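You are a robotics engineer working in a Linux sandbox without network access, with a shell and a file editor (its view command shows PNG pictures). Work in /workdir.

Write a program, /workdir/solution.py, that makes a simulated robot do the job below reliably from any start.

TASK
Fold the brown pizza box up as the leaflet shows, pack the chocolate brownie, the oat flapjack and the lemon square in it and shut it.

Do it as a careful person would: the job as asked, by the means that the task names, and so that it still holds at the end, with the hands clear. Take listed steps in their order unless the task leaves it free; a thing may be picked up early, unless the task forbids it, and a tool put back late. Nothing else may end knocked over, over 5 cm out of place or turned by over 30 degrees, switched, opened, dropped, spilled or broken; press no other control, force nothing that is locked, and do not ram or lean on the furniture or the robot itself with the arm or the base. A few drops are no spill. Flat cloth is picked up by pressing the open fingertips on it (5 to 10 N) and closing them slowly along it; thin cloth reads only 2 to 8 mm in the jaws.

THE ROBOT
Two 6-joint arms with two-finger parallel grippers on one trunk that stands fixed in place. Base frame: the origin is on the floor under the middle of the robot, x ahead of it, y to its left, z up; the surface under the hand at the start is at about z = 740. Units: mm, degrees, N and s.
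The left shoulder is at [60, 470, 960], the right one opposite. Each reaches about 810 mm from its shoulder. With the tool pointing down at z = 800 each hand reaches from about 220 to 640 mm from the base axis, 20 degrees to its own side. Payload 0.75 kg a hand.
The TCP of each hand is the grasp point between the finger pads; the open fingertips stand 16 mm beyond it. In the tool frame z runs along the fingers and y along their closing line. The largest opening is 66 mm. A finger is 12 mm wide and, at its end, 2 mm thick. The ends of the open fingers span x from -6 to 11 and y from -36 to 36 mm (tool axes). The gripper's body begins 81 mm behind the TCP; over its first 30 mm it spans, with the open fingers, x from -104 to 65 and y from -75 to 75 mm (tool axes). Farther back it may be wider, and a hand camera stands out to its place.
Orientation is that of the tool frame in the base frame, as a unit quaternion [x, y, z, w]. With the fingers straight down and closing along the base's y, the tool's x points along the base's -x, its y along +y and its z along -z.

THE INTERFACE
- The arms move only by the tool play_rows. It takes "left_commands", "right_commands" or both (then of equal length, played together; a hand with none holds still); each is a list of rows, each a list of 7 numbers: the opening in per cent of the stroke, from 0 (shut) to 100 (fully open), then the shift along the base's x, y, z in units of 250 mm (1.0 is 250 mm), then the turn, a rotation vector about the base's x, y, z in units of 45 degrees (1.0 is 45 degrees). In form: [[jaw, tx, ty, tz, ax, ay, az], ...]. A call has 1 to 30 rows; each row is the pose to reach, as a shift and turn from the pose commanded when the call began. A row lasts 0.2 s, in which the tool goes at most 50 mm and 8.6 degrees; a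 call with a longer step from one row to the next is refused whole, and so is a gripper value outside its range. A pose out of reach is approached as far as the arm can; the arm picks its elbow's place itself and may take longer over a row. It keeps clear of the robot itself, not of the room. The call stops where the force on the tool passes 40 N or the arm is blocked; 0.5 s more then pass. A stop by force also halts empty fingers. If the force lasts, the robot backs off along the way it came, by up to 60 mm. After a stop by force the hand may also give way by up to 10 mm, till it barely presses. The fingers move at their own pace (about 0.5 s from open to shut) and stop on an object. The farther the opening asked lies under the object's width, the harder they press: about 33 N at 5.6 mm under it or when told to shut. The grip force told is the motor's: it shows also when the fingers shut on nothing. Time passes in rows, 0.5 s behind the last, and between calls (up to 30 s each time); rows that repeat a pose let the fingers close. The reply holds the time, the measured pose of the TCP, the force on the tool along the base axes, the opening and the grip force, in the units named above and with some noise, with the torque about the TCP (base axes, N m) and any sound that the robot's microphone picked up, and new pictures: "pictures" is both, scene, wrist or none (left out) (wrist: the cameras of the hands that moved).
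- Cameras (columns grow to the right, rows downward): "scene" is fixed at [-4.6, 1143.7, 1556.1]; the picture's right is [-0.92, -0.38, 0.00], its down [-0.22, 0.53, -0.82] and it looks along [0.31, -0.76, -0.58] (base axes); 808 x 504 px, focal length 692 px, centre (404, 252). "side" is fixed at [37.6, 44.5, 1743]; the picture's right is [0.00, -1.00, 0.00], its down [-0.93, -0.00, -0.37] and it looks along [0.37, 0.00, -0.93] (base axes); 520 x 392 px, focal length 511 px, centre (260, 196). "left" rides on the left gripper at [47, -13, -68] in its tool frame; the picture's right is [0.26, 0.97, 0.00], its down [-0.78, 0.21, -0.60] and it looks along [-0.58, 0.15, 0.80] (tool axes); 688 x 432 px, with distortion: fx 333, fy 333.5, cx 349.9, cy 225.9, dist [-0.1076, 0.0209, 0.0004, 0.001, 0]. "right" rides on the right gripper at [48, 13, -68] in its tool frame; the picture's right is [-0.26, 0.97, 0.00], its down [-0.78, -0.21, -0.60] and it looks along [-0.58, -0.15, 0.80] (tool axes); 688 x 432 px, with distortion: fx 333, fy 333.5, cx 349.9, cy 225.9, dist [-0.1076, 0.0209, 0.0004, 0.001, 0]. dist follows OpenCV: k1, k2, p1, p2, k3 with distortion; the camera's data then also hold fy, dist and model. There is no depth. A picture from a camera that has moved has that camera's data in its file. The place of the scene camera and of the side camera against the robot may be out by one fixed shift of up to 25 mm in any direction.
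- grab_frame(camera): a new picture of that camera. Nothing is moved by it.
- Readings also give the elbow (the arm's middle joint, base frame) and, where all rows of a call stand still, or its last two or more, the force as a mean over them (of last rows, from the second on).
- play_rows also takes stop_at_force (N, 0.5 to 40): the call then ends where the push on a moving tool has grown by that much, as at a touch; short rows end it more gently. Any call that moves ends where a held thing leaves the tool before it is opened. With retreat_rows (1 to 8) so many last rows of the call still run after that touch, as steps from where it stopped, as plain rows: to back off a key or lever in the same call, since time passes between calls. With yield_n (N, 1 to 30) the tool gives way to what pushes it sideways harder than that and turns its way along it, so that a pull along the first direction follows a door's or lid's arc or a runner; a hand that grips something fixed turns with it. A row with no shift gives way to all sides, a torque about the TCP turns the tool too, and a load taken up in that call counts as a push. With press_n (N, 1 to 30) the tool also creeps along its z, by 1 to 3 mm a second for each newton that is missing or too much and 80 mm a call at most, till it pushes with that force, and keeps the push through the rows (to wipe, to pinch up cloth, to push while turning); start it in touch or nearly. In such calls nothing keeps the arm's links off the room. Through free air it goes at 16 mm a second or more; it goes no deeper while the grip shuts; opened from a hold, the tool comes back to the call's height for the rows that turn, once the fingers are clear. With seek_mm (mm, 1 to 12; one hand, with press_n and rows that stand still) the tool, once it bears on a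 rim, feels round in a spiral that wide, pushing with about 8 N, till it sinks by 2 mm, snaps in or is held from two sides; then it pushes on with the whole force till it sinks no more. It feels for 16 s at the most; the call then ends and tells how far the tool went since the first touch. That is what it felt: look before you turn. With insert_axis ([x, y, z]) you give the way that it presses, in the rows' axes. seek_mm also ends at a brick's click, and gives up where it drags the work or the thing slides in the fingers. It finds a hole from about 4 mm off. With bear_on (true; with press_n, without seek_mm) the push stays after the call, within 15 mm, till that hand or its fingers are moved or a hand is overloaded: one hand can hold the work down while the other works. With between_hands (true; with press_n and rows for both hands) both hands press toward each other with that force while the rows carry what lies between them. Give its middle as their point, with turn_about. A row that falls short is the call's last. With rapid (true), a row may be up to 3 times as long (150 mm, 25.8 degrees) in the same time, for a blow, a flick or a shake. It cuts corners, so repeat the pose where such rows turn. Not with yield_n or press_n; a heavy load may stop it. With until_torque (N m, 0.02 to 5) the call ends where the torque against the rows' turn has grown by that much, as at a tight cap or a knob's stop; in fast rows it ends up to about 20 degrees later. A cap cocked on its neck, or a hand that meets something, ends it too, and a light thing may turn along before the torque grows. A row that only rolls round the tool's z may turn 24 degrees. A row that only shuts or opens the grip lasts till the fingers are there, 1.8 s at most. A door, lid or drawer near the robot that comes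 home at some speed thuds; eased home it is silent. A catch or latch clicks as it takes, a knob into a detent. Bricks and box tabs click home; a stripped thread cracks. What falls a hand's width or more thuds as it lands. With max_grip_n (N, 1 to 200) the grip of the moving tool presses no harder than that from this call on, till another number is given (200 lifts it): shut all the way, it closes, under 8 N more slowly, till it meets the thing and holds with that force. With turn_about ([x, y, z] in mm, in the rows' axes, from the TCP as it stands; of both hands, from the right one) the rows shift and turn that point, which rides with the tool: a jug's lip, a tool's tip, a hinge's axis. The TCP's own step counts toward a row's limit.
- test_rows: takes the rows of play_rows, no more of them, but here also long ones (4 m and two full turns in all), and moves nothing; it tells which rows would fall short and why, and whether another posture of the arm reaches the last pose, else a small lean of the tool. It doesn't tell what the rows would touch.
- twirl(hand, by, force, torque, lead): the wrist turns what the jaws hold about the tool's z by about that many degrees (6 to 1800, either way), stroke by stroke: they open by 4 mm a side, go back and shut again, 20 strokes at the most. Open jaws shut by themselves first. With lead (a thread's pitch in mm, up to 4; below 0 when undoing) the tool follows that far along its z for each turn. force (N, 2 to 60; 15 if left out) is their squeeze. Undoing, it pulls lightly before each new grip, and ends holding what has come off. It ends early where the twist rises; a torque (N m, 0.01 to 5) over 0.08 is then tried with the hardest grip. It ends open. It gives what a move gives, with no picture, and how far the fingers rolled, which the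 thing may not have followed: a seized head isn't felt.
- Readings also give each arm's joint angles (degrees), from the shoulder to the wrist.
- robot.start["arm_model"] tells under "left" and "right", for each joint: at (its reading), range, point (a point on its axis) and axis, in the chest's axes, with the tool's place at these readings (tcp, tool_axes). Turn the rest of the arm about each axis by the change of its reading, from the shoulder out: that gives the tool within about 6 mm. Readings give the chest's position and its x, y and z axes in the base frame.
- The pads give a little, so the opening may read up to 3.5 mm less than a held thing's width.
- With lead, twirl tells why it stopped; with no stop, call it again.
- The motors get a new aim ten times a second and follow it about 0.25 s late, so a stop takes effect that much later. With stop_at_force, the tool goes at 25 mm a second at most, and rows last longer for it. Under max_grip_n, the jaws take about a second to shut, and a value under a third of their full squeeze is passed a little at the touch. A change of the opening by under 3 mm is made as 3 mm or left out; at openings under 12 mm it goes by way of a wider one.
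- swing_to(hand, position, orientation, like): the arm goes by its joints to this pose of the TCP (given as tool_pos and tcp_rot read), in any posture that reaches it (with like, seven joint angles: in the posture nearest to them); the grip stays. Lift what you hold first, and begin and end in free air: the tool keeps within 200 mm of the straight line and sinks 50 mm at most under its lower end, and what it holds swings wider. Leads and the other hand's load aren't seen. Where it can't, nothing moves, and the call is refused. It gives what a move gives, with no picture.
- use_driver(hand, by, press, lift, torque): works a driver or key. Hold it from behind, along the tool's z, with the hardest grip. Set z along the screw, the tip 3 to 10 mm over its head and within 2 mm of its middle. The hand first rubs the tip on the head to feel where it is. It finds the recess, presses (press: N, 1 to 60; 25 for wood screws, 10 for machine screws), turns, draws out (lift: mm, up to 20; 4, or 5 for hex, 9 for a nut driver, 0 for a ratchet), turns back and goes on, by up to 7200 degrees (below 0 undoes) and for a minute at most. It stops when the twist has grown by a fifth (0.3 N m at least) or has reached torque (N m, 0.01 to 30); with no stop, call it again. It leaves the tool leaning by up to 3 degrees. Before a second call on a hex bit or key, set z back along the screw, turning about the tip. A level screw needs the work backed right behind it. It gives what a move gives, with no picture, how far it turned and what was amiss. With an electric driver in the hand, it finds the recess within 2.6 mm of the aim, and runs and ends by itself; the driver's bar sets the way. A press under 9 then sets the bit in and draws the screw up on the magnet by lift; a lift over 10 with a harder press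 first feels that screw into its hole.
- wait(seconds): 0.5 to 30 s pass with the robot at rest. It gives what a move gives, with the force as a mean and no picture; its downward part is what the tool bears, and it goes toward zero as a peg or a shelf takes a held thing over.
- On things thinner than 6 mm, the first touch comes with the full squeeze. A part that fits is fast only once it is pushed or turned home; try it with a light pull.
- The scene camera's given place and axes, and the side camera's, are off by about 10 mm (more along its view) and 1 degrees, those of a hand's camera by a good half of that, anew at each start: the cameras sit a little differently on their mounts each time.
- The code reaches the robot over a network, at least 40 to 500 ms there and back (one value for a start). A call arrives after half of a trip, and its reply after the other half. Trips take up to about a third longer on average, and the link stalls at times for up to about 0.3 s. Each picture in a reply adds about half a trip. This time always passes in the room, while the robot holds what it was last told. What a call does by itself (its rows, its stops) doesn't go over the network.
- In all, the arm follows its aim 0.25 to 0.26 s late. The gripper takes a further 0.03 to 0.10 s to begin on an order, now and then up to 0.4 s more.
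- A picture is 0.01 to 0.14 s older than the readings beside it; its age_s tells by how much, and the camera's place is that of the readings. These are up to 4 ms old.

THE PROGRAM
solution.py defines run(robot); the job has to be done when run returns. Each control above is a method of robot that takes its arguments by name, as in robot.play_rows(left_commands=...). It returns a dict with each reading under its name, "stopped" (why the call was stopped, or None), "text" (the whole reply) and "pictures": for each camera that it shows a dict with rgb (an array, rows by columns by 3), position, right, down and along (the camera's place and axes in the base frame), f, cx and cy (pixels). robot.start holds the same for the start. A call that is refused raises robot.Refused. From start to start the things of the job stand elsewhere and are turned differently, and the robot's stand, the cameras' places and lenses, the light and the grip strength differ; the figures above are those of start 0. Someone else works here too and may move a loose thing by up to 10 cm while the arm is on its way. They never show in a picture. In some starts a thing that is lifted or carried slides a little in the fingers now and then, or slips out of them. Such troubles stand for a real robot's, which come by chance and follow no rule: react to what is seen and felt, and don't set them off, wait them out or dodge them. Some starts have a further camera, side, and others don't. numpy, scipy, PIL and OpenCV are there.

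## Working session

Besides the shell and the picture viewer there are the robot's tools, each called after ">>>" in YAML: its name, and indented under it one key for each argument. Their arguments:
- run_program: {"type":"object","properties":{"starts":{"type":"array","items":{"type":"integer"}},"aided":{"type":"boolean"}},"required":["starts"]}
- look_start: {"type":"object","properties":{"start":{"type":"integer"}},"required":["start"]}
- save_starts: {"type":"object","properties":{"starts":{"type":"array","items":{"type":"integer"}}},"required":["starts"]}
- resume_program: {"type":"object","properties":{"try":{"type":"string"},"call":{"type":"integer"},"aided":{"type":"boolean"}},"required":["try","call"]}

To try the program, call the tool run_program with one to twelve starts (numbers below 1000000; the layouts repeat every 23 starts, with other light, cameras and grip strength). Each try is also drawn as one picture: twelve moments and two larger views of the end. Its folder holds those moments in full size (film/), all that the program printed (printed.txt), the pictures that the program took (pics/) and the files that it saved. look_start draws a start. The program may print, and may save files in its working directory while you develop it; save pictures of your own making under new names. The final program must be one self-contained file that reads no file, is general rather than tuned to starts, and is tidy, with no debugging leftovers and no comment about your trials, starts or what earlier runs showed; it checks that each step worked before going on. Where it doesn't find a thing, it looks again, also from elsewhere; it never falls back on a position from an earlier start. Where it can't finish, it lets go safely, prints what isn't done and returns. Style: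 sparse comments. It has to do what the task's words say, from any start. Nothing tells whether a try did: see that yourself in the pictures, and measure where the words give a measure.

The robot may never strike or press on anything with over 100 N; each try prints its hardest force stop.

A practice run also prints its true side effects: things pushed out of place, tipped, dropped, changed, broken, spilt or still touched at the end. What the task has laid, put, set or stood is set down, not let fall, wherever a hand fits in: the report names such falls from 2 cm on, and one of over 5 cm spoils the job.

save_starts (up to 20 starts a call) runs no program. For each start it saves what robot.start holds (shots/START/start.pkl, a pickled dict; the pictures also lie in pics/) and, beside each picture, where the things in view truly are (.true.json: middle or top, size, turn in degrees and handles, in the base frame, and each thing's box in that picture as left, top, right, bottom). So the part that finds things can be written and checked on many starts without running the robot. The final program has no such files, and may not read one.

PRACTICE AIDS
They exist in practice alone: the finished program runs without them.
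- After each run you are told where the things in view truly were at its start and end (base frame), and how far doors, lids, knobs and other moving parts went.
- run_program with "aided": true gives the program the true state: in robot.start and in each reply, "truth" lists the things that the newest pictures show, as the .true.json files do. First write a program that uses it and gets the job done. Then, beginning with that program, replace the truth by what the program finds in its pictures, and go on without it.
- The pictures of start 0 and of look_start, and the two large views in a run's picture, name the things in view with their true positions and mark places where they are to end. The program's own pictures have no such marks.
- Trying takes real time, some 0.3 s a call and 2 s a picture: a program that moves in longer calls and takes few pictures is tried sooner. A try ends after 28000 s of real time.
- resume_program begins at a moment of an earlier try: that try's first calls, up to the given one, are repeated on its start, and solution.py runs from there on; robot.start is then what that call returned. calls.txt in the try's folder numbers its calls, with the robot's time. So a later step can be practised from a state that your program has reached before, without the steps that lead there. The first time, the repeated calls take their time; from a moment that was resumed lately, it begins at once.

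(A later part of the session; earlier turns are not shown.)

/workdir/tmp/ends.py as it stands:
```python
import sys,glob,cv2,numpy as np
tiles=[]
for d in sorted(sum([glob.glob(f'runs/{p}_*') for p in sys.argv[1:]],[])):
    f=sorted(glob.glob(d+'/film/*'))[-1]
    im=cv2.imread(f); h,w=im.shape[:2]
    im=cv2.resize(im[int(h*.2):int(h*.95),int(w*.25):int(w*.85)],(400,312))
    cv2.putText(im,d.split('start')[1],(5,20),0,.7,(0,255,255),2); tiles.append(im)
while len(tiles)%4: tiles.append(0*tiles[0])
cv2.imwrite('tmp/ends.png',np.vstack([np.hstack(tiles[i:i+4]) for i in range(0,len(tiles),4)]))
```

>>> run_program:
  starts: [236,237,238,239,240,241]

```text
start 236: the program ran to its end; ended at 2216 s after 850 calls; force stops 1, the hardest at 40 N; side effects: none; picture: runs/129_start236/film.png
truly, at the start (base frame, mm): brown pizza box middle [495.0, 248.0, 741.0], turned 20.0 degrees; chocolate brownie middle [468.0, -50.0, 758.0], turned -115.0 degrees; brown pizza box inside top [495.0, 249.0, 743.0], turned 20.0 degrees; oat flapjack middle [537.0, -91.0, 757.0], turned -125.0 degrees; lemon square middle [605.0, -132.0, 757.0], turned -118.0 degrees; brown pizza box left side middle [394.0, 210.0, 741.0], turned to 0.0 degrees (shut 90.0, open 0.0); brown pizza box left front ear middle [433.0, 103.0, 741.0], turned to -0.0 degrees (shut 90.0, open 0.0); brown pizza box left back ear middle [355.0, 316.0, 741.0], turned to 0.0 degrees (shut 90.0, open 0.0); brown pizza box front wall middle [534.0, 141.0, 741.0], turned to -0.0 degrees (shut 90.0, open 0.0); brown pizza box wall top middle [543.0, 115.0, 741.0], turned to -0.0 degrees (shut 90.0, open 0.0); brown pizza box inner wall middle [553.0, 90.0, 741.0], turned to 0.0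 degrees (shut 90.0, open 0.0); brown pizza box back wall middle [456.0, 354.0, 741.0], turned to -0.0 degrees (shut 90.0, open 0.0); white serving board middle [537.0, -91.0, 744.0], turned -121.0 degrees; brown pizza box left lid wing middle [326.0, 425.0, 741.0], turned to 0.0 degrees (shut 90.0, open 0.0); brown pizza box right side middle [597.0, 285.0, 741.0], turned to 0.0 degrees (shut 90.0, open 0.0); brown pizza box right front ear middle [636.0, 177.0, 741.0], turned to -0.0 degrees (shut 90.0, open 0.0)
truly, at the end (base frame, mm): brown pizza box middle [405.0, 119.0, 741.0], turned 1.0 degrees; chocolate brownie middle [422.0, 166.0, 753.0], turned -39.0 degrees; brown pizza box inside top [405.0, 120.0, 743.0], turned 1.0 degrees; oat flapjack middle [372.0, 108.0, 752.0], turned -81.0 degrees; lemon square middle [443.0, 91.0, 752.0], turned -88.0 degrees; brown pizza box left lid wing middle [327.0, 121.0, 770.0], turned to 94.9 degrees (shut 90.0, open 0.0); brown pizza box lid middle [404.0, 126.0, 789.0], turned to 93.0 degrees (shut 90.0, open 0.0); brown pizza box left side middle [320.0, 117.0, 766.0], turned to 89.4 degrees (shut 90.0, open 0.0); brown pizza box wall top middle [406.0, 33.0, 789.0], turned to 90.8 degrees (shut 90.0, open 0.0); brown pizza box back wall middle [403.0, 209.0, 766.0], turned to 87.4 degrees (shut 90.0, open 0.0); brown pizza box left front ear middle [351.0, 32.0, 766.0], turned to 89.6 degrees (shut 90.0, open 0.0); brown pizza box lid flap middle [406.0, 41.0, 769.0], turned to 86.6 degrees (shut 90.0, open 0.0); brown pizza box inner wall middle [406.0, 36.0, 766.0], turned to 88.4 degrees (shut 90.0, open 0.0); brown pizza box front wall middle [406.0, 29.0, 766.0], turned to 89.4 degrees (shut 90.0, open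 0.0); brown pizza box right back ear middle [460.0, 206.0, 766.0], turned to 89.4 degrees (shut 90.0, open 0.0); brown pizza box right lid wing middle [481.0, 124.0, 770.0], turned to 98.2 degrees (shut 90.0, open 0.0)
truly, parts that move: brown pizza box left side turns from 90 (shut) to 0 (open) degrees: 0 at the start, 0 to 145.9 on the way, 89.4 at the end; brown pizza box left front ear turns from 90 (shut) to 0 (open) degrees: -0 at the start, -22.9 to 155.7 on the way, 89.6 at the end; brown pizza box left back ear turns from 90 (shut) to 0 (open) degrees: 0 at the start, -23.3 to 156.1 on the way, 89.6 at the end; brown pizza box front wall turns from 90 (shut) to 0 (open) degrees: -0 at the start, -1.2 to 90.6 on the way, 89.4 at the end; brown pizza box wall top turns from 90 (shut) to 0 (open) degrees: -0 at the start, -0.3 to 101 on the way, 90.8 at the end; brown pizza box inner wall turns from 90 (shut) to 0 (open) degrees: 0 at the start, -0.6 to 108.1 on the way, 88.4 at the end; brown pizza box back wall turns from 90 (shut) to 0 (open) degrees: -0 at the start, -0.4 to 90.5 on the way, 87.4 at the end; brown pizza box left lid wing turns from 90 (shut) to 0 (open) degrees: 0 at the start, 0 to 159 on the way, 94.9 at the end
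the left hand was stopped: stopped in row 8 (left hand): the force on the tool passed its limit at 40 N (the readings are from after the stop); the commanded pose is now the measured one; trying again
The box is folded, packed and shut.

start 237: the program ran to its end; ended at 2419 s after 813 calls; force stops 0; side effects: none; picture: runs/129_start237/film.png
truly, at the start (base frame, mm): brown pizza box middle [518.0, 336.0, 741.0], turned -17.0 degrees; chocolate brownie middle [519.0, -2.0, 758.0], turned 121.0 degrees; brown pizza box inside top [518.0, 337.0, 743.0], turned -17.0 degrees; oat flapjack middle [446.0, -35.0, 757.0], turned 111.0 degrees; lemon square middle [373.0, -69.0, 757.0], turned 118.0 degrees; brown pizza box left side middle [414.0, 367.0, 741.0], turned to 0.0 degrees (shut 90.0, open 0.0); brown pizza box left front ear middle [381.0, 257.0, 741.0], turned to -0.0 degrees (shut 90.0, open 0.0); brown pizza box left back ear middle [448.0, 475.0, 741.0], turned to 0.0 degrees (shut 90.0, open 0.0); brown pizza box front wall middle [484.0, 227.0, 741.0], turned to -0.0 degrees (shut 90.0, open 0.0); brown pizza box back wall middle [551.0, 444.0, 741.0], turned to -0.0 degrees (shut 90.0, open 0.0); brown pizza box wall top middle [476.0, 201.0, 741.0], turned to -0.0 degrees (shut 90.0, open 0.0); brown pizza box inner wall middle [468.0, 175.0, 741.0], turned to 0.0 degrees (shut 90.0, open 0.0); brown pizza box right side middle [621.0, 304.0, 741.0], turned to 0.0 degrees (shut 90.0, open 0.0); white serving board middle [446.0, -35.0, 744.0], turned 115.0 degrees; brown pizza box right front ear middle [587.0, 194.0, 741.0], turned to -0.0 degrees (shut 90.0, open 0.0); brown pizza box left lid wing middle [490.0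, 579.0, 741.0], turned to 0.0 degrees (shut 90.0, open 0.0)
truly, at the end (base frame, mm): brown pizza box middle [388.0, 137.0, 741.0], turned 0.0 degrees; chocolate brownie middle [349.0, 122.0, 753.0], turned -2.0 degrees; brown pizza box inside top [388.0, 138.0, 743.0], turned 0.0 degrees; oat flapjack middle [422.0, 112.0, 752.0], turned 93.0 degrees; lemon square middle [387.0, 181.0, 752.0], turned -132.0 degrees; brown pizza box lid middle [388.0, 144.0, 788.0], turned to 93.4 degrees (shut 90.0, open 0.0); brown pizza box left lid wing middle [309.0, 141.0, 769.0], turned to 93.5 degrees (shut 90.0, open 0.0); brown pizza box left side middle [303.0, 136.0, 766.0], turned to 89.4 degrees (shut 90.0, open 0.0); brown pizza box left back ear middle [330.0, 222.0, 766.0], turned to 90.6 degrees (shut 90.0, open 0.0); brown pizza box back wall middle [388.0, 227.0, 766.0], turned to 87.5 degrees (shut 90.0, open 0.0); brown pizza box wall top middle [388.0, 51.0, 789.0], turned to 90.8 degrees (shut 90.0, open 0.0); brown pizza box left front ear middle [333.0, 51.0, 766.0], turned to 89.6 degrees (shut 90.0, open 0.0); brown pizza box lid flap middle [388.0, 59.0, 767.0], turned to 86.3 degrees (shut 90.0, open 0.0); brown pizza box inner wall middle [388.0, 54.0, 766.0], turned to 88.4 degrees (shut 90.0, open 0.0); brown pizza box right back ear middle [445.0, 222.0, 766.0], turned to 90.0 degrees (shut 90.0, open 0.0); brown pizza box front wall middle [388.0, 47.0, 766.0], turned to 89.4 degrees (shut 90.0, open 0.0)
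truly, parts that move: brown pizza box left side turns from 90 (shut) to 0 (open) degrees: 0 at the start, 0 to 147.4 on the way, 89.4 at the end; brown pizza box left front ear turns from 90 (shut) to 0 (open) degrees: -0 at the start, -27.2 to 156 on the way, 89.6 at the end; brown pizza box left back ear turns from 90 (shut) to 0 (open) degrees: 0 at the start, -27.7 to 156.4 on the way, 90.6 at the end; brown pizza box front wall turns from 90 (shut) to 0 (open) degrees: -0 at the start, -3.1 to 90.8 on the way, 89.4 at the end; brown pizza box back wall turns from 90 (shut) to 0 (open) degrees: -0 at the start, -0.7 to 90.5 on the way, 87.5 at the end; brown pizza box wall top turns from 90 (shut) to 0 (open) degrees: -0 at the start, -0.3 to 97.5 on the way, 90.8 at the end; brown pizza box inner wall turns from 90 (shut) to 0 (open) degrees: 0 at the start, -0.1 to 110 on the way, 88.4 at the end; brown pizza box right side turns from 90 (shut) to 0 (open) degrees: 0 at the start, 0 to 138.2 on the way, 89.3 at the end
The box is folded, packed and shut.

start 238: the program ran to its end; ended at 2167 s after 833 calls; force stops 0; side effects: none; picture: runs/129_start238/film.png
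truly, at the start (base frame, mm): brown pizza box middle [377.0, 170.0, 741.0], turned -36.0 degrees; chocolate brownie middle [462.0, -56.0, 758.0], turned -153.0 degrees; brown pizza box inside top [378.0, 171.0, 743.0], turned -36.0 degrees; oat flapjack middle [491.0, -130.0, 757.0], turned -163.0 degrees; lemon square middle [520.0, -205.0, 757.0], turned -156.0 degrees; white serving board middle [491.0, -130.0, 744.0], turned -159.0 degrees; brown pizza box right front ear middle [397.0, 13.0, 741.0], turned to -0.0 degrees (shut 90.0, open 0.0); brown pizza box front wall middle [310.0, 78.0, 741.0], turned to -0.0 degrees (shut 90.0, open 0.0); brown pizza box inner wall middle [279.0, 34.0, 741.0], turned to 0.0 degrees (shut 90.0, open 0.0); brown pizza box left side middle [290.0, 233.0, 741.0], turned to 0.0 degrees (shut 90.0, open 0.0); brown pizza box wall top middle [294.0, 56.0, 741.0], turned to -0.0 degrees (shut 90.0, open 0.0); brown pizza box left front ear middle [222.0, 140.0, 741.0], turned to -0.0 degrees (shut 90.0, open 0.0); brown pizza box right side middle [465.0, 106.0, 741.0], turned to 0.0 degrees (shut 90.0, open 0.0); brown pizza box back wall middle [444.0, 261.0, 741.0], turned to -0.0 degrees (shut 90.0, open 0.0); brown pizza box left back ear middle [356.0, 324.0, 741.0], turned to 0.0 degrees (shut 90.0, open 0.0); brown pizza box right back ear middle [531.0, 197.0, 741.0], turned to 0.0 degrees (shut 90.0, open 0.0)
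truly, at the end (base frame, mm): brown pizza box middle [402.0, 105.0, 741.0], turned 0.0 degrees; chocolate brownie middle [366.0, 88.0, 753.0], turned -176.0 degrees; brown pizza box inside top [402.0, 107.0, 743.0], turned 0.0 degrees; oat flapjack middle [433.0, 76.0, 752.0], turned -123.0 degrees; lemon square middle [399.0, 150.0, 752.0], turned -116.0 degrees; brown pizza box lid middle [402.0, 111.0, 788.0], turned to 92.5 degrees (shut 90.0, open 0.0); brown pizza box left lid wing middle [322.0, 108.0, 769.0], turned to 90.3 degrees (shut 90.0, open 0.0); brown pizza box left side middle [317.0, 105.0, 766.0], turned to 89.4 degrees (shut 90.0, open 0.0); brown pizza box left back ear middle [344.0, 191.0, 766.0], turned to 90.4 degrees (shut 90.0, open 0.0); brown pizza box back wall middle [401.0, 195.0, 766.0], turned to 88.5 degrees (shut 90.0, open 0.0); brown pizza box wall top middle [402.0, 19.0, 790.0], turned to 90.4 degrees (shut 90.0, open 0.0); brown pizza box left front ear middle [347.0, 19.0, 766.0], turned to 89.6 degrees (shut 90.0, open 0.0); brown pizza box lid flap middle [402.0, 27.0, 767.0], turned to 87.4 degrees (shut 90.0, open 0.0); brown pizza box inner wall middle [402.0, 23.0, 766.0], turned to 88.8 degrees (shut 90.0, open 0.0); brown pizza box front wall middle [402.0, 16.0, 766.0], turned to 89.4 degrees (shut 90.0, open 0.0); brown pizza box right back ear middle [459.0, 191.0, 766.0], turned to 89.5 degrees (shut 90.0, open 0.0)
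truly, parts that move: brown pizza box right front ear turns from 90 (shut) to 0 (open) degrees: -0 at the start, -8.3 to 155.1 on the way, 89.6 at the end; brown pizza box front wall turns from 90 (shut) to 0 (open) degrees: -0 at the start, -1.7 to 90.5 on the way, 89.4 at the end; brown pizza box inner wall turns from 90 (shut) to 0 (open) degrees: 0 at the start, 0 to 108.3 on the way, 88.8 at the end; brown pizza box left side turns from 90 (shut) to 0 (open) degrees: 0 at the start, 0 to 148.1 on the way, 89.4 at the end; brown pizza box wall top turns from 90 (shut) to 0 (open) degrees: -0 at the start, -0.3 to 97.1 on the way, 90.4 at the end; brown pizza box left front ear turns from 90 (shut) to 0 (open) degrees: -0 at the start, -27.8 to 155.9 on the way, 89.6 at the end; brown pizza box right side turns from 90 (shut) to 0 (open) degrees: 0 at the start, 0 to 140.1 on the way, 89.3 at the end; brown pizza box back wall turns from 90 (shut) to 0 (open) degrees: -0 at the start, -0.4 to 90.5 on the way, 88.5 at the end
The box is folded, packed and shut.

start 239: the program ran to its end; ended at 2033 s after 764 calls; force stops 0; side effects: none; picture: runs/129_start239/film.png
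truly, at the start (base frame, mm): brown pizza box middle [468.0, 246.0, 741.0], turned -13.0 degrees; chocolate brownie middle [461.0, -99.0, 758.0], turned -126.0 degrees; brown pizza box inside top [468.0, 248.0, 743.0], turned -13.0 degrees; oat flapjack middle [521.0, -152.0, 757.0], turned -136.0 degrees; lemon square middle [580.0, -206.0, 757.0], turned -129.0 degrees; brown pizza box left side middle [362.0, 270.0, 741.0], turned to 0.0 degrees (shut 90.0, open 0.0); brown pizza box left front ear middle [337.0, 158.0, 741.0], turned to -0.0 degrees (shut 90.0, open 0.0); brown pizza box front wall middle [443.0, 136.0, 741.0], turned to -0.0 degrees (shut 90.0, open 0.0); brown pizza box wall top middle [437.0, 109.0, 741.0], turned to -0.0 degrees (shut 90.0, open 0.0); brown pizza box inner wall middle [431.0, 83.0, 741.0], turned to 0.0 degrees (shut 90.0, open 0.0); brown pizza box left back ear middle [388.0, 380.0, 741.0], turned to 0.0 degrees (shut 90.0, open 0.0); brown pizza box back wall middle [493.0, 357.0, 741.0], turned to -0.0 degrees (shut 90.0, open 0.0); brown pizza box right side middle [573.0, 222.0, 741.0], turned to 0.0 degrees (shut 90.0, open 0.0); brown pizza box right front ear middle [548.0, 110.0, 741.0], turned to -0.0 degrees (shut 90.0, open 0.0); brown pizza box right back ear middle [598.0, 332.0, 741.0], turned to 0.0 degrees (shut 90.0, open 0.0); white serving board middle [521.0, -152.0, 744.0], turned -132.0 degrees
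truly, at the end (base frame, mm): brown pizza box middle [402.0, 102.0, 741.0], turned -1.0 degrees; chocolate brownie middle [439.0, 85.0, 753.0], turned -79.0 degrees; brown pizza box inside top [402.0, 103.0, 743.0], turned -1.0 degrees; oat flapjack middle [369.0, 74.0, 752.0], turned -121.0 degrees; lemon square middle [400.0, 143.0, 752.0], turned -119.0 degrees; brown pizza box lid middle [402.0, 109.0, 789.0], turned to 92.7 degrees (shut 90.0, open 0.0); brown pizza box left lid wing middle [324.0, 107.0, 771.0], turned to 94.1 degrees (shut 90.0, open 0.0); brown pizza box left side middle [318.0, 103.0, 766.0], turned to 89.6 degrees (shut 90.0, open 0.0); brown pizza box left back ear middle [347.0, 188.0, 766.0], turned to 90.4 degrees (shut 90.0, open 0.0); brown pizza box back wall middle [404.0, 192.0, 766.0], turned to 87.5 degrees (shut 90.0, open 0.0); brown pizza box wall top middle [401.0, 16.0, 789.0], turned to 90.6 degrees (shut 90.0, open 0.0); brown pizza box left front ear middle [346.0, 17.0, 766.0], turned to 89.6 degrees (shut 90.0, open 0.0); brown pizza box lid flap middle [401.0, 24.0, 769.0], turned to 86.9 degrees (shut 90.0, open 0.0); brown pizza box inner wall middle [401.0, 19.0, 766.0], turned to 88.5 degrees (shut 90.0, open 0.0); brown pizza box front wall middle [401.0, 12.0, 766.0], turned to 89.4 degrees (shut 90.0, open 0.0); brown pizza box right back ear middle [461.0, 186.0, 766.0], turned to 90.0 degrees (shut 90.0, open 0.0)
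truly, parts that move: brown pizza box left side turns from 90 (shut) to 0 (open) degrees: 0 at the start, 0 to 143.5 on the way, 89.6 at the end; brown pizza box left front ear turns from 90 (shut) to 0 (open) degrees: -0 at the start, -16.4 to 155.4 on the way, 89.6 at the end; brown pizza box front wall turns from 90 (shut) to 0 (open) degrees: -0 at the start, -1.7 to 90.5 on the way, 89.4 at the end; brown pizza box wall top turns from 90 (shut) to 0 (open) degrees: -0 at the start, -0.7 to 96.2 on the way, 90.6 at the end; brown pizza box inner wall turns from 90 (shut) to 0 (open) degrees: 0 at the start, -0.1 to 107.5 on the way, 88.5 at the end; brown pizza box left back ear turns from 90 (shut) to 0 (open) degrees: 0 at the start, -16.8 to 156.7 on the way, 90.4 at the end; brown pizza box back wall turns from 90 (shut) to 0 (open) degrees: -0 at the start, -0.4 to 90.5 on the way, 87.5 at the end; brown pizza box right side turns from 90 (shut) to 0 (open) degrees: 0 at the start, 0 to 142.1 on the way, 89.2 at the end
The box is folded, packed and shut.

start 240: the program ran to its end; ended at 2078 s after 825 calls; force stops 1, the hardest at 40 N; side effects: none; picture: runs/129_start240/film.png
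truly, at the start (base frame, mm): brown pizza box middle [382.0, 185.0, 741.0], turned -19.0 degrees; chocolate brownie middle [324.0, -297.0, 758.0], turned -24.0 degrees; brown pizza box inside top [383.0, 186.0, 743.0], turned -19.0 degrees; oat flapjack middle [364.0, -227.0, 757.0], turned -34.0 degrees; lemon square middle [404.0, -158.0, 757.0], turned -27.0 degrees; white serving board middle [364.0, -227.0, 744.0], turned -30.0 degrees; brown pizza box front wall middle [345.0, 77.0, 741.0], turned to -0.0 degrees (shut 90.0, open 0.0); brown pizza box wall top middle [336.0, 52.0, 741.0], turned to -0.0 degrees (shut 90.0, open 0.0); brown pizza box inner wall middle [328.0, 26.0, 741.0], turned to 0.0 degrees (shut 90.0, open 0.0); brown pizza box left front ear middle [243.0, 111.0, 741.0], turned to -0.0 degrees (shut 90.0, open 0.0); brown pizza box left side middle [280.0, 220.0, 741.0], turned to 0.0 degrees (shut 90.0, open 0.0); brown pizza box right front ear middle [447.0, 41.0, 741.0], turned to -0.0 degrees (shut 90.0, open 0.0); brown pizza box right side middle [485.0, 149.0, 741.0], turned to 0.0 degrees (shut 90.0, open 0.0); brown pizza box back wall middle [419.0, 292.0, 741.0], turned to -0.0 degrees (shut 90.0, open 0.0); brown pizza box left back ear middle [317.0, 326.0, 741.0], turned to 0.0 degrees (shut 90.0, open 0.0); brown pizza box right back ear middle [521.0, 256.0, 741.0], turned to 0.0 degrees (shut 90.0, open 0.0)
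truly, at the end (base frame, mm): brown pizza box middle [397.0, 99.0, 741.0], turned -1.0 degrees; chocolate brownie middle [375.0, 62.0, 753.0], turned -3.0 degrees; brown pizza box inside top [397.0, 101.0, 743.0], turned -1.0 degrees; oat flapjack middle [365.0, 135.0, 752.0], turned -73.0 degrees; lemon square middle [433.0, 119.0, 752.0], turned -1.0 degrees; brown pizza box lid middle [397.0, 106.0, 788.0], turned to 93.3 degrees (shut 90.0, open 0.0); brown pizza box left lid wing middle [318.0, 105.0, 770.0], turned to 91.5 degrees (shut 90.0, open 0.0); brown pizza box left side middle [313.0, 101.0, 766.0], turned to 89.7 degrees (shut 90.0, open 0.0); brown pizza box left back ear middle [341.0, 186.0, 766.0], turned to 90.0 degrees (shut 90.0, open 0.0); brown pizza box back wall middle [399.0, 189.0, 766.0], turned to 87.5 degrees (shut 90.0, open 0.0); brown pizza box wall top middle [395.0, 13.0, 789.0], turned to 90.6 degrees (shut 90.0, open 0.0); brown pizza box left front ear middle [340.0, 14.0, 766.0], turned to 89.6 degrees (shut 90.0, open 0.0); brown pizza box lid flap middle [395.0, 21.0, 768.0], turned to 86.4 degrees (shut 90.0, open 0.0); brown pizza box inner wall middle [395.0, 17.0, 766.0], turned to 88.5 degrees (shut 90.0, open 0.0); brown pizza box front wall middle [395.0, 10.0, 766.0], turned to 89.4 degrees (shut 90.0, open 0.0); brown pizza box right back ear middle [456.0, 184.0, 766.0], turned to 89.4 degrees (shut 90.0, open 0.0)
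truly, parts that move: brown pizza box front wall turns from 90 (shut) to 0 (open) degrees: -0 at the start, -3 to 90.6 on the way, 89.4 at the end; brown pizza box wall top turns from 90 (shut) to 0 (open) degrees: -0 at the start, -0.3 to 101.6 on the way, 90.6 at the end; brown pizza box inner wall turns from 90 (shut) to 0 (open) degrees: 0 at the start, -0.8 to 107.3 on the way, 88.5 at the end; brown pizza box left front ear turns from 90 (shut) to 0 (open) degrees: -0 at the start, -22.4 to 155.5 on the way, 89.6 at the end; brown pizza box left side turns from 90 (shut) to 0 (open) degrees: 0 at the start, 0 to 145.8 on the way, 89.7 at the end; brown pizza box right front ear turns from 90 (shut) to 0 (open) degrees: -0 at the start, -12.6 to 152 on the way, 89.6 at the end; brown pizza box right side turns from 90 (shut) to 0 (open) degrees: 0 at the start, 0 to 142.2 on the way, 89.3 at the end; brown pizza box back wall turns from 90 (shut) to 0 (open) degrees: -0 at the start, -0.8 to 90.5 on the way, 87.5 at the end
The box is folded, packed and shut.

start 241: the program ran to its end; ended at 1999 s after 715 calls; force stops 1, the hardest at 40 N; side effects: none; picture: runs/129_start241/film.png
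truly, at the start (base frame, mm): brown pizza box middle [459.0, 170.0, 741.0], turned 35.0 degrees; chocolate brownie middle [592.0, -168.0, 758.0], turned 67.0 degrees; brown pizza box inside top [458.0, 171.0, 743.0], turned 35.0 degrees; oat flapjack middle [522.0, -130.0, 757.0], turned 57.0 degrees; lemon square middle [452.0, -91.0, 757.0], turned 64.0 degrees; brown pizza box back wall middle [394.0, 263.0, 741.0], turned to -0.0 degrees (shut 90.0, open 0.0); brown pizza box left back ear middle [306.0, 200.0, 741.0], turned to 0.0 degrees (shut 90.0, open 0.0); brown pizza box left side middle [371.0, 108.0, 741.0], turned to 0.0 degrees (shut 90.0, open 0.0); brown pizza box right back ear middle [483.0, 324.0, 741.0], turned to 0.0 degrees (shut 90.0, open 0.0); brown pizza box right side middle [548.0, 232.0, 741.0], turned to 0.0 degrees (shut 90.0, open 0.0); brown pizza box lid middle [332.0, 351.0, 741.0], turned to 0.0 degrees (shut 90.0, open 0.0); brown pizza box front wall middle [525.0, 77.0, 741.0], turned to -0.0 degrees (shut 90.0, open 0.0); brown pizza box left lid wing middle [250.0, 297.0, 741.0], turned to 0.0 degrees (shut 90.0, open 0.0); brown pizza box left front ear middle [437.0, 14.0, 741.0], turned to -0.0 degrees (shut 90.0, open 0.0); brown pizza box right lid wing middle [411.0, 410.0, 741.0], turned to 0.0 degrees (shut 90.0, open 0.0); brown pizza box wall top middle [540.0, 55.0, 741.0], turned to -0.0 degrees (shut 90.0, open 0.0)
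truly, at the end (base frame, mm): brown pizza box middle [367.0, 79.0, 741.0], turned 0.0 degrees; chocolate brownie middle [346.0, 43.0, 753.0], turned 98.0 degrees; brown pizza box inside top [367.0, 80.0, 743.0], turned 0.0 degrees; oat flapjack middle [332.0, 114.0, 752.0], turned 85.0 degrees; lemon square middle [402.0, 82.0, 752.0], turned 77.0 degrees; brown pizza box lid middle [367.0, 86.0, 789.0], turned to 92.9 degrees (shut 90.0, open 0.0); brown pizza box left lid wing middle [289.0, 83.0, 770.0], turned to 96.0 degrees (shut 90.0, open 0.0); brown pizza box left back ear middle [310.0, 164.0, 766.0], turned to 90.2 degrees (shut 90.0, open 0.0); brown pizza box left side middle [283.0, 79.0, 766.0], turned to 89.3 degrees (shut 90.0, open 0.0); brown pizza box back wall middle [367.0, 169.0, 766.0], turned to 87.5 degrees (shut 90.0, open 0.0); brown pizza box wall top middle [367.0, -8.0, 789.0], turned to 90.6 degrees (shut 90.0, open 0.0); brown pizza box right back ear middle [424.0, 164.0, 766.0], turned to 89.6 degrees (shut 90.0, open 0.0); brown pizza box lid flap middle [367.0, 1.0, 769.0], turned to 86.8 degrees (shut 90.0, open 0.0); brown pizza box left front ear middle [312.0, -7.0, 766.0], turned to 89.6 degrees (shut 90.0, open 0.0); brown pizza box right lid wing middle [444.0, 82.0, 771.0], turned to 98.3 degrees (shut 90.0, open 0.0); brown pizza box inner wall middle [367.0, -4.0, 766.0], turned to 88.6 degrees (shut 90.0, open 0.0)
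truly, parts that move: brown pizza box back wall turns from 90 (shut) to 0 (open) degrees: -0 at the start, -0.6 to 90.5 on the way, 87.5 at the end; brown pizza box left back ear turns from 90 (shut) to 0 (open) degrees: 0 at the start, -22 to 155.8 on the way, 90.2 at the end; brown pizza box left side turns from 90 (shut) to 0 (open) degrees: 0 at the start, 0 to 145.5 on the way, 89.3 at the end; brown pizza box right back ear turns from 90 (shut) to 0 (open) degrees: 0 at the start, -19.7 to 154.4 on the way, 89.6 at the end; brown pizza box right side turns from 90 (shut) to 0 (open) degrees: 0 at the start, 0 to 144.7 on the way, 89.3 at the end; brown pizza box lid turns from 90 (shut) to 0 (open) degrees: 0 at the start, -0.9 to 92.9 on the way, 92.9 at the end; brown pizza box front wall turns from 90 (shut) to 0 (open) degrees: -0 at the start, -3.2 to 90.5 on the way, 89.4 at the end; brown pizza box left lid wing turns from 90 (shut) to 0 (open) degrees: 0 at the start, 0 to 160.4 on the way, 96 at the end
The box is folded, packed and shut.
```

```bash
cd /workdir && python3 tmp/ends.py 129_
```

```text
Traceback (most recent call last):
  File "/workdir/tmp/ends.py", line 9, in <module>
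    cv2.imwrite('tmp/ends.png',np.vstack([np.hstack(tiles[i:i+4]) for i in range(0,len(tiles),4)]))
                               ~~~~~~~~~^^^^^^^^^^^^^^^^^^^^^^^^^^^^^^^^^^^^^^^^^^^^^^^^^^^^^^^^^^
    return _nx.concatenate(arrs, 0, dtype=dtype, casting=casting)
           ~~~~~~~~~~~~~~~^^^^^^^^^^^^^^^^^^^^^^^^^^^^^^^^^^^^^^^
ValueError: need at least one array to concatenate
```

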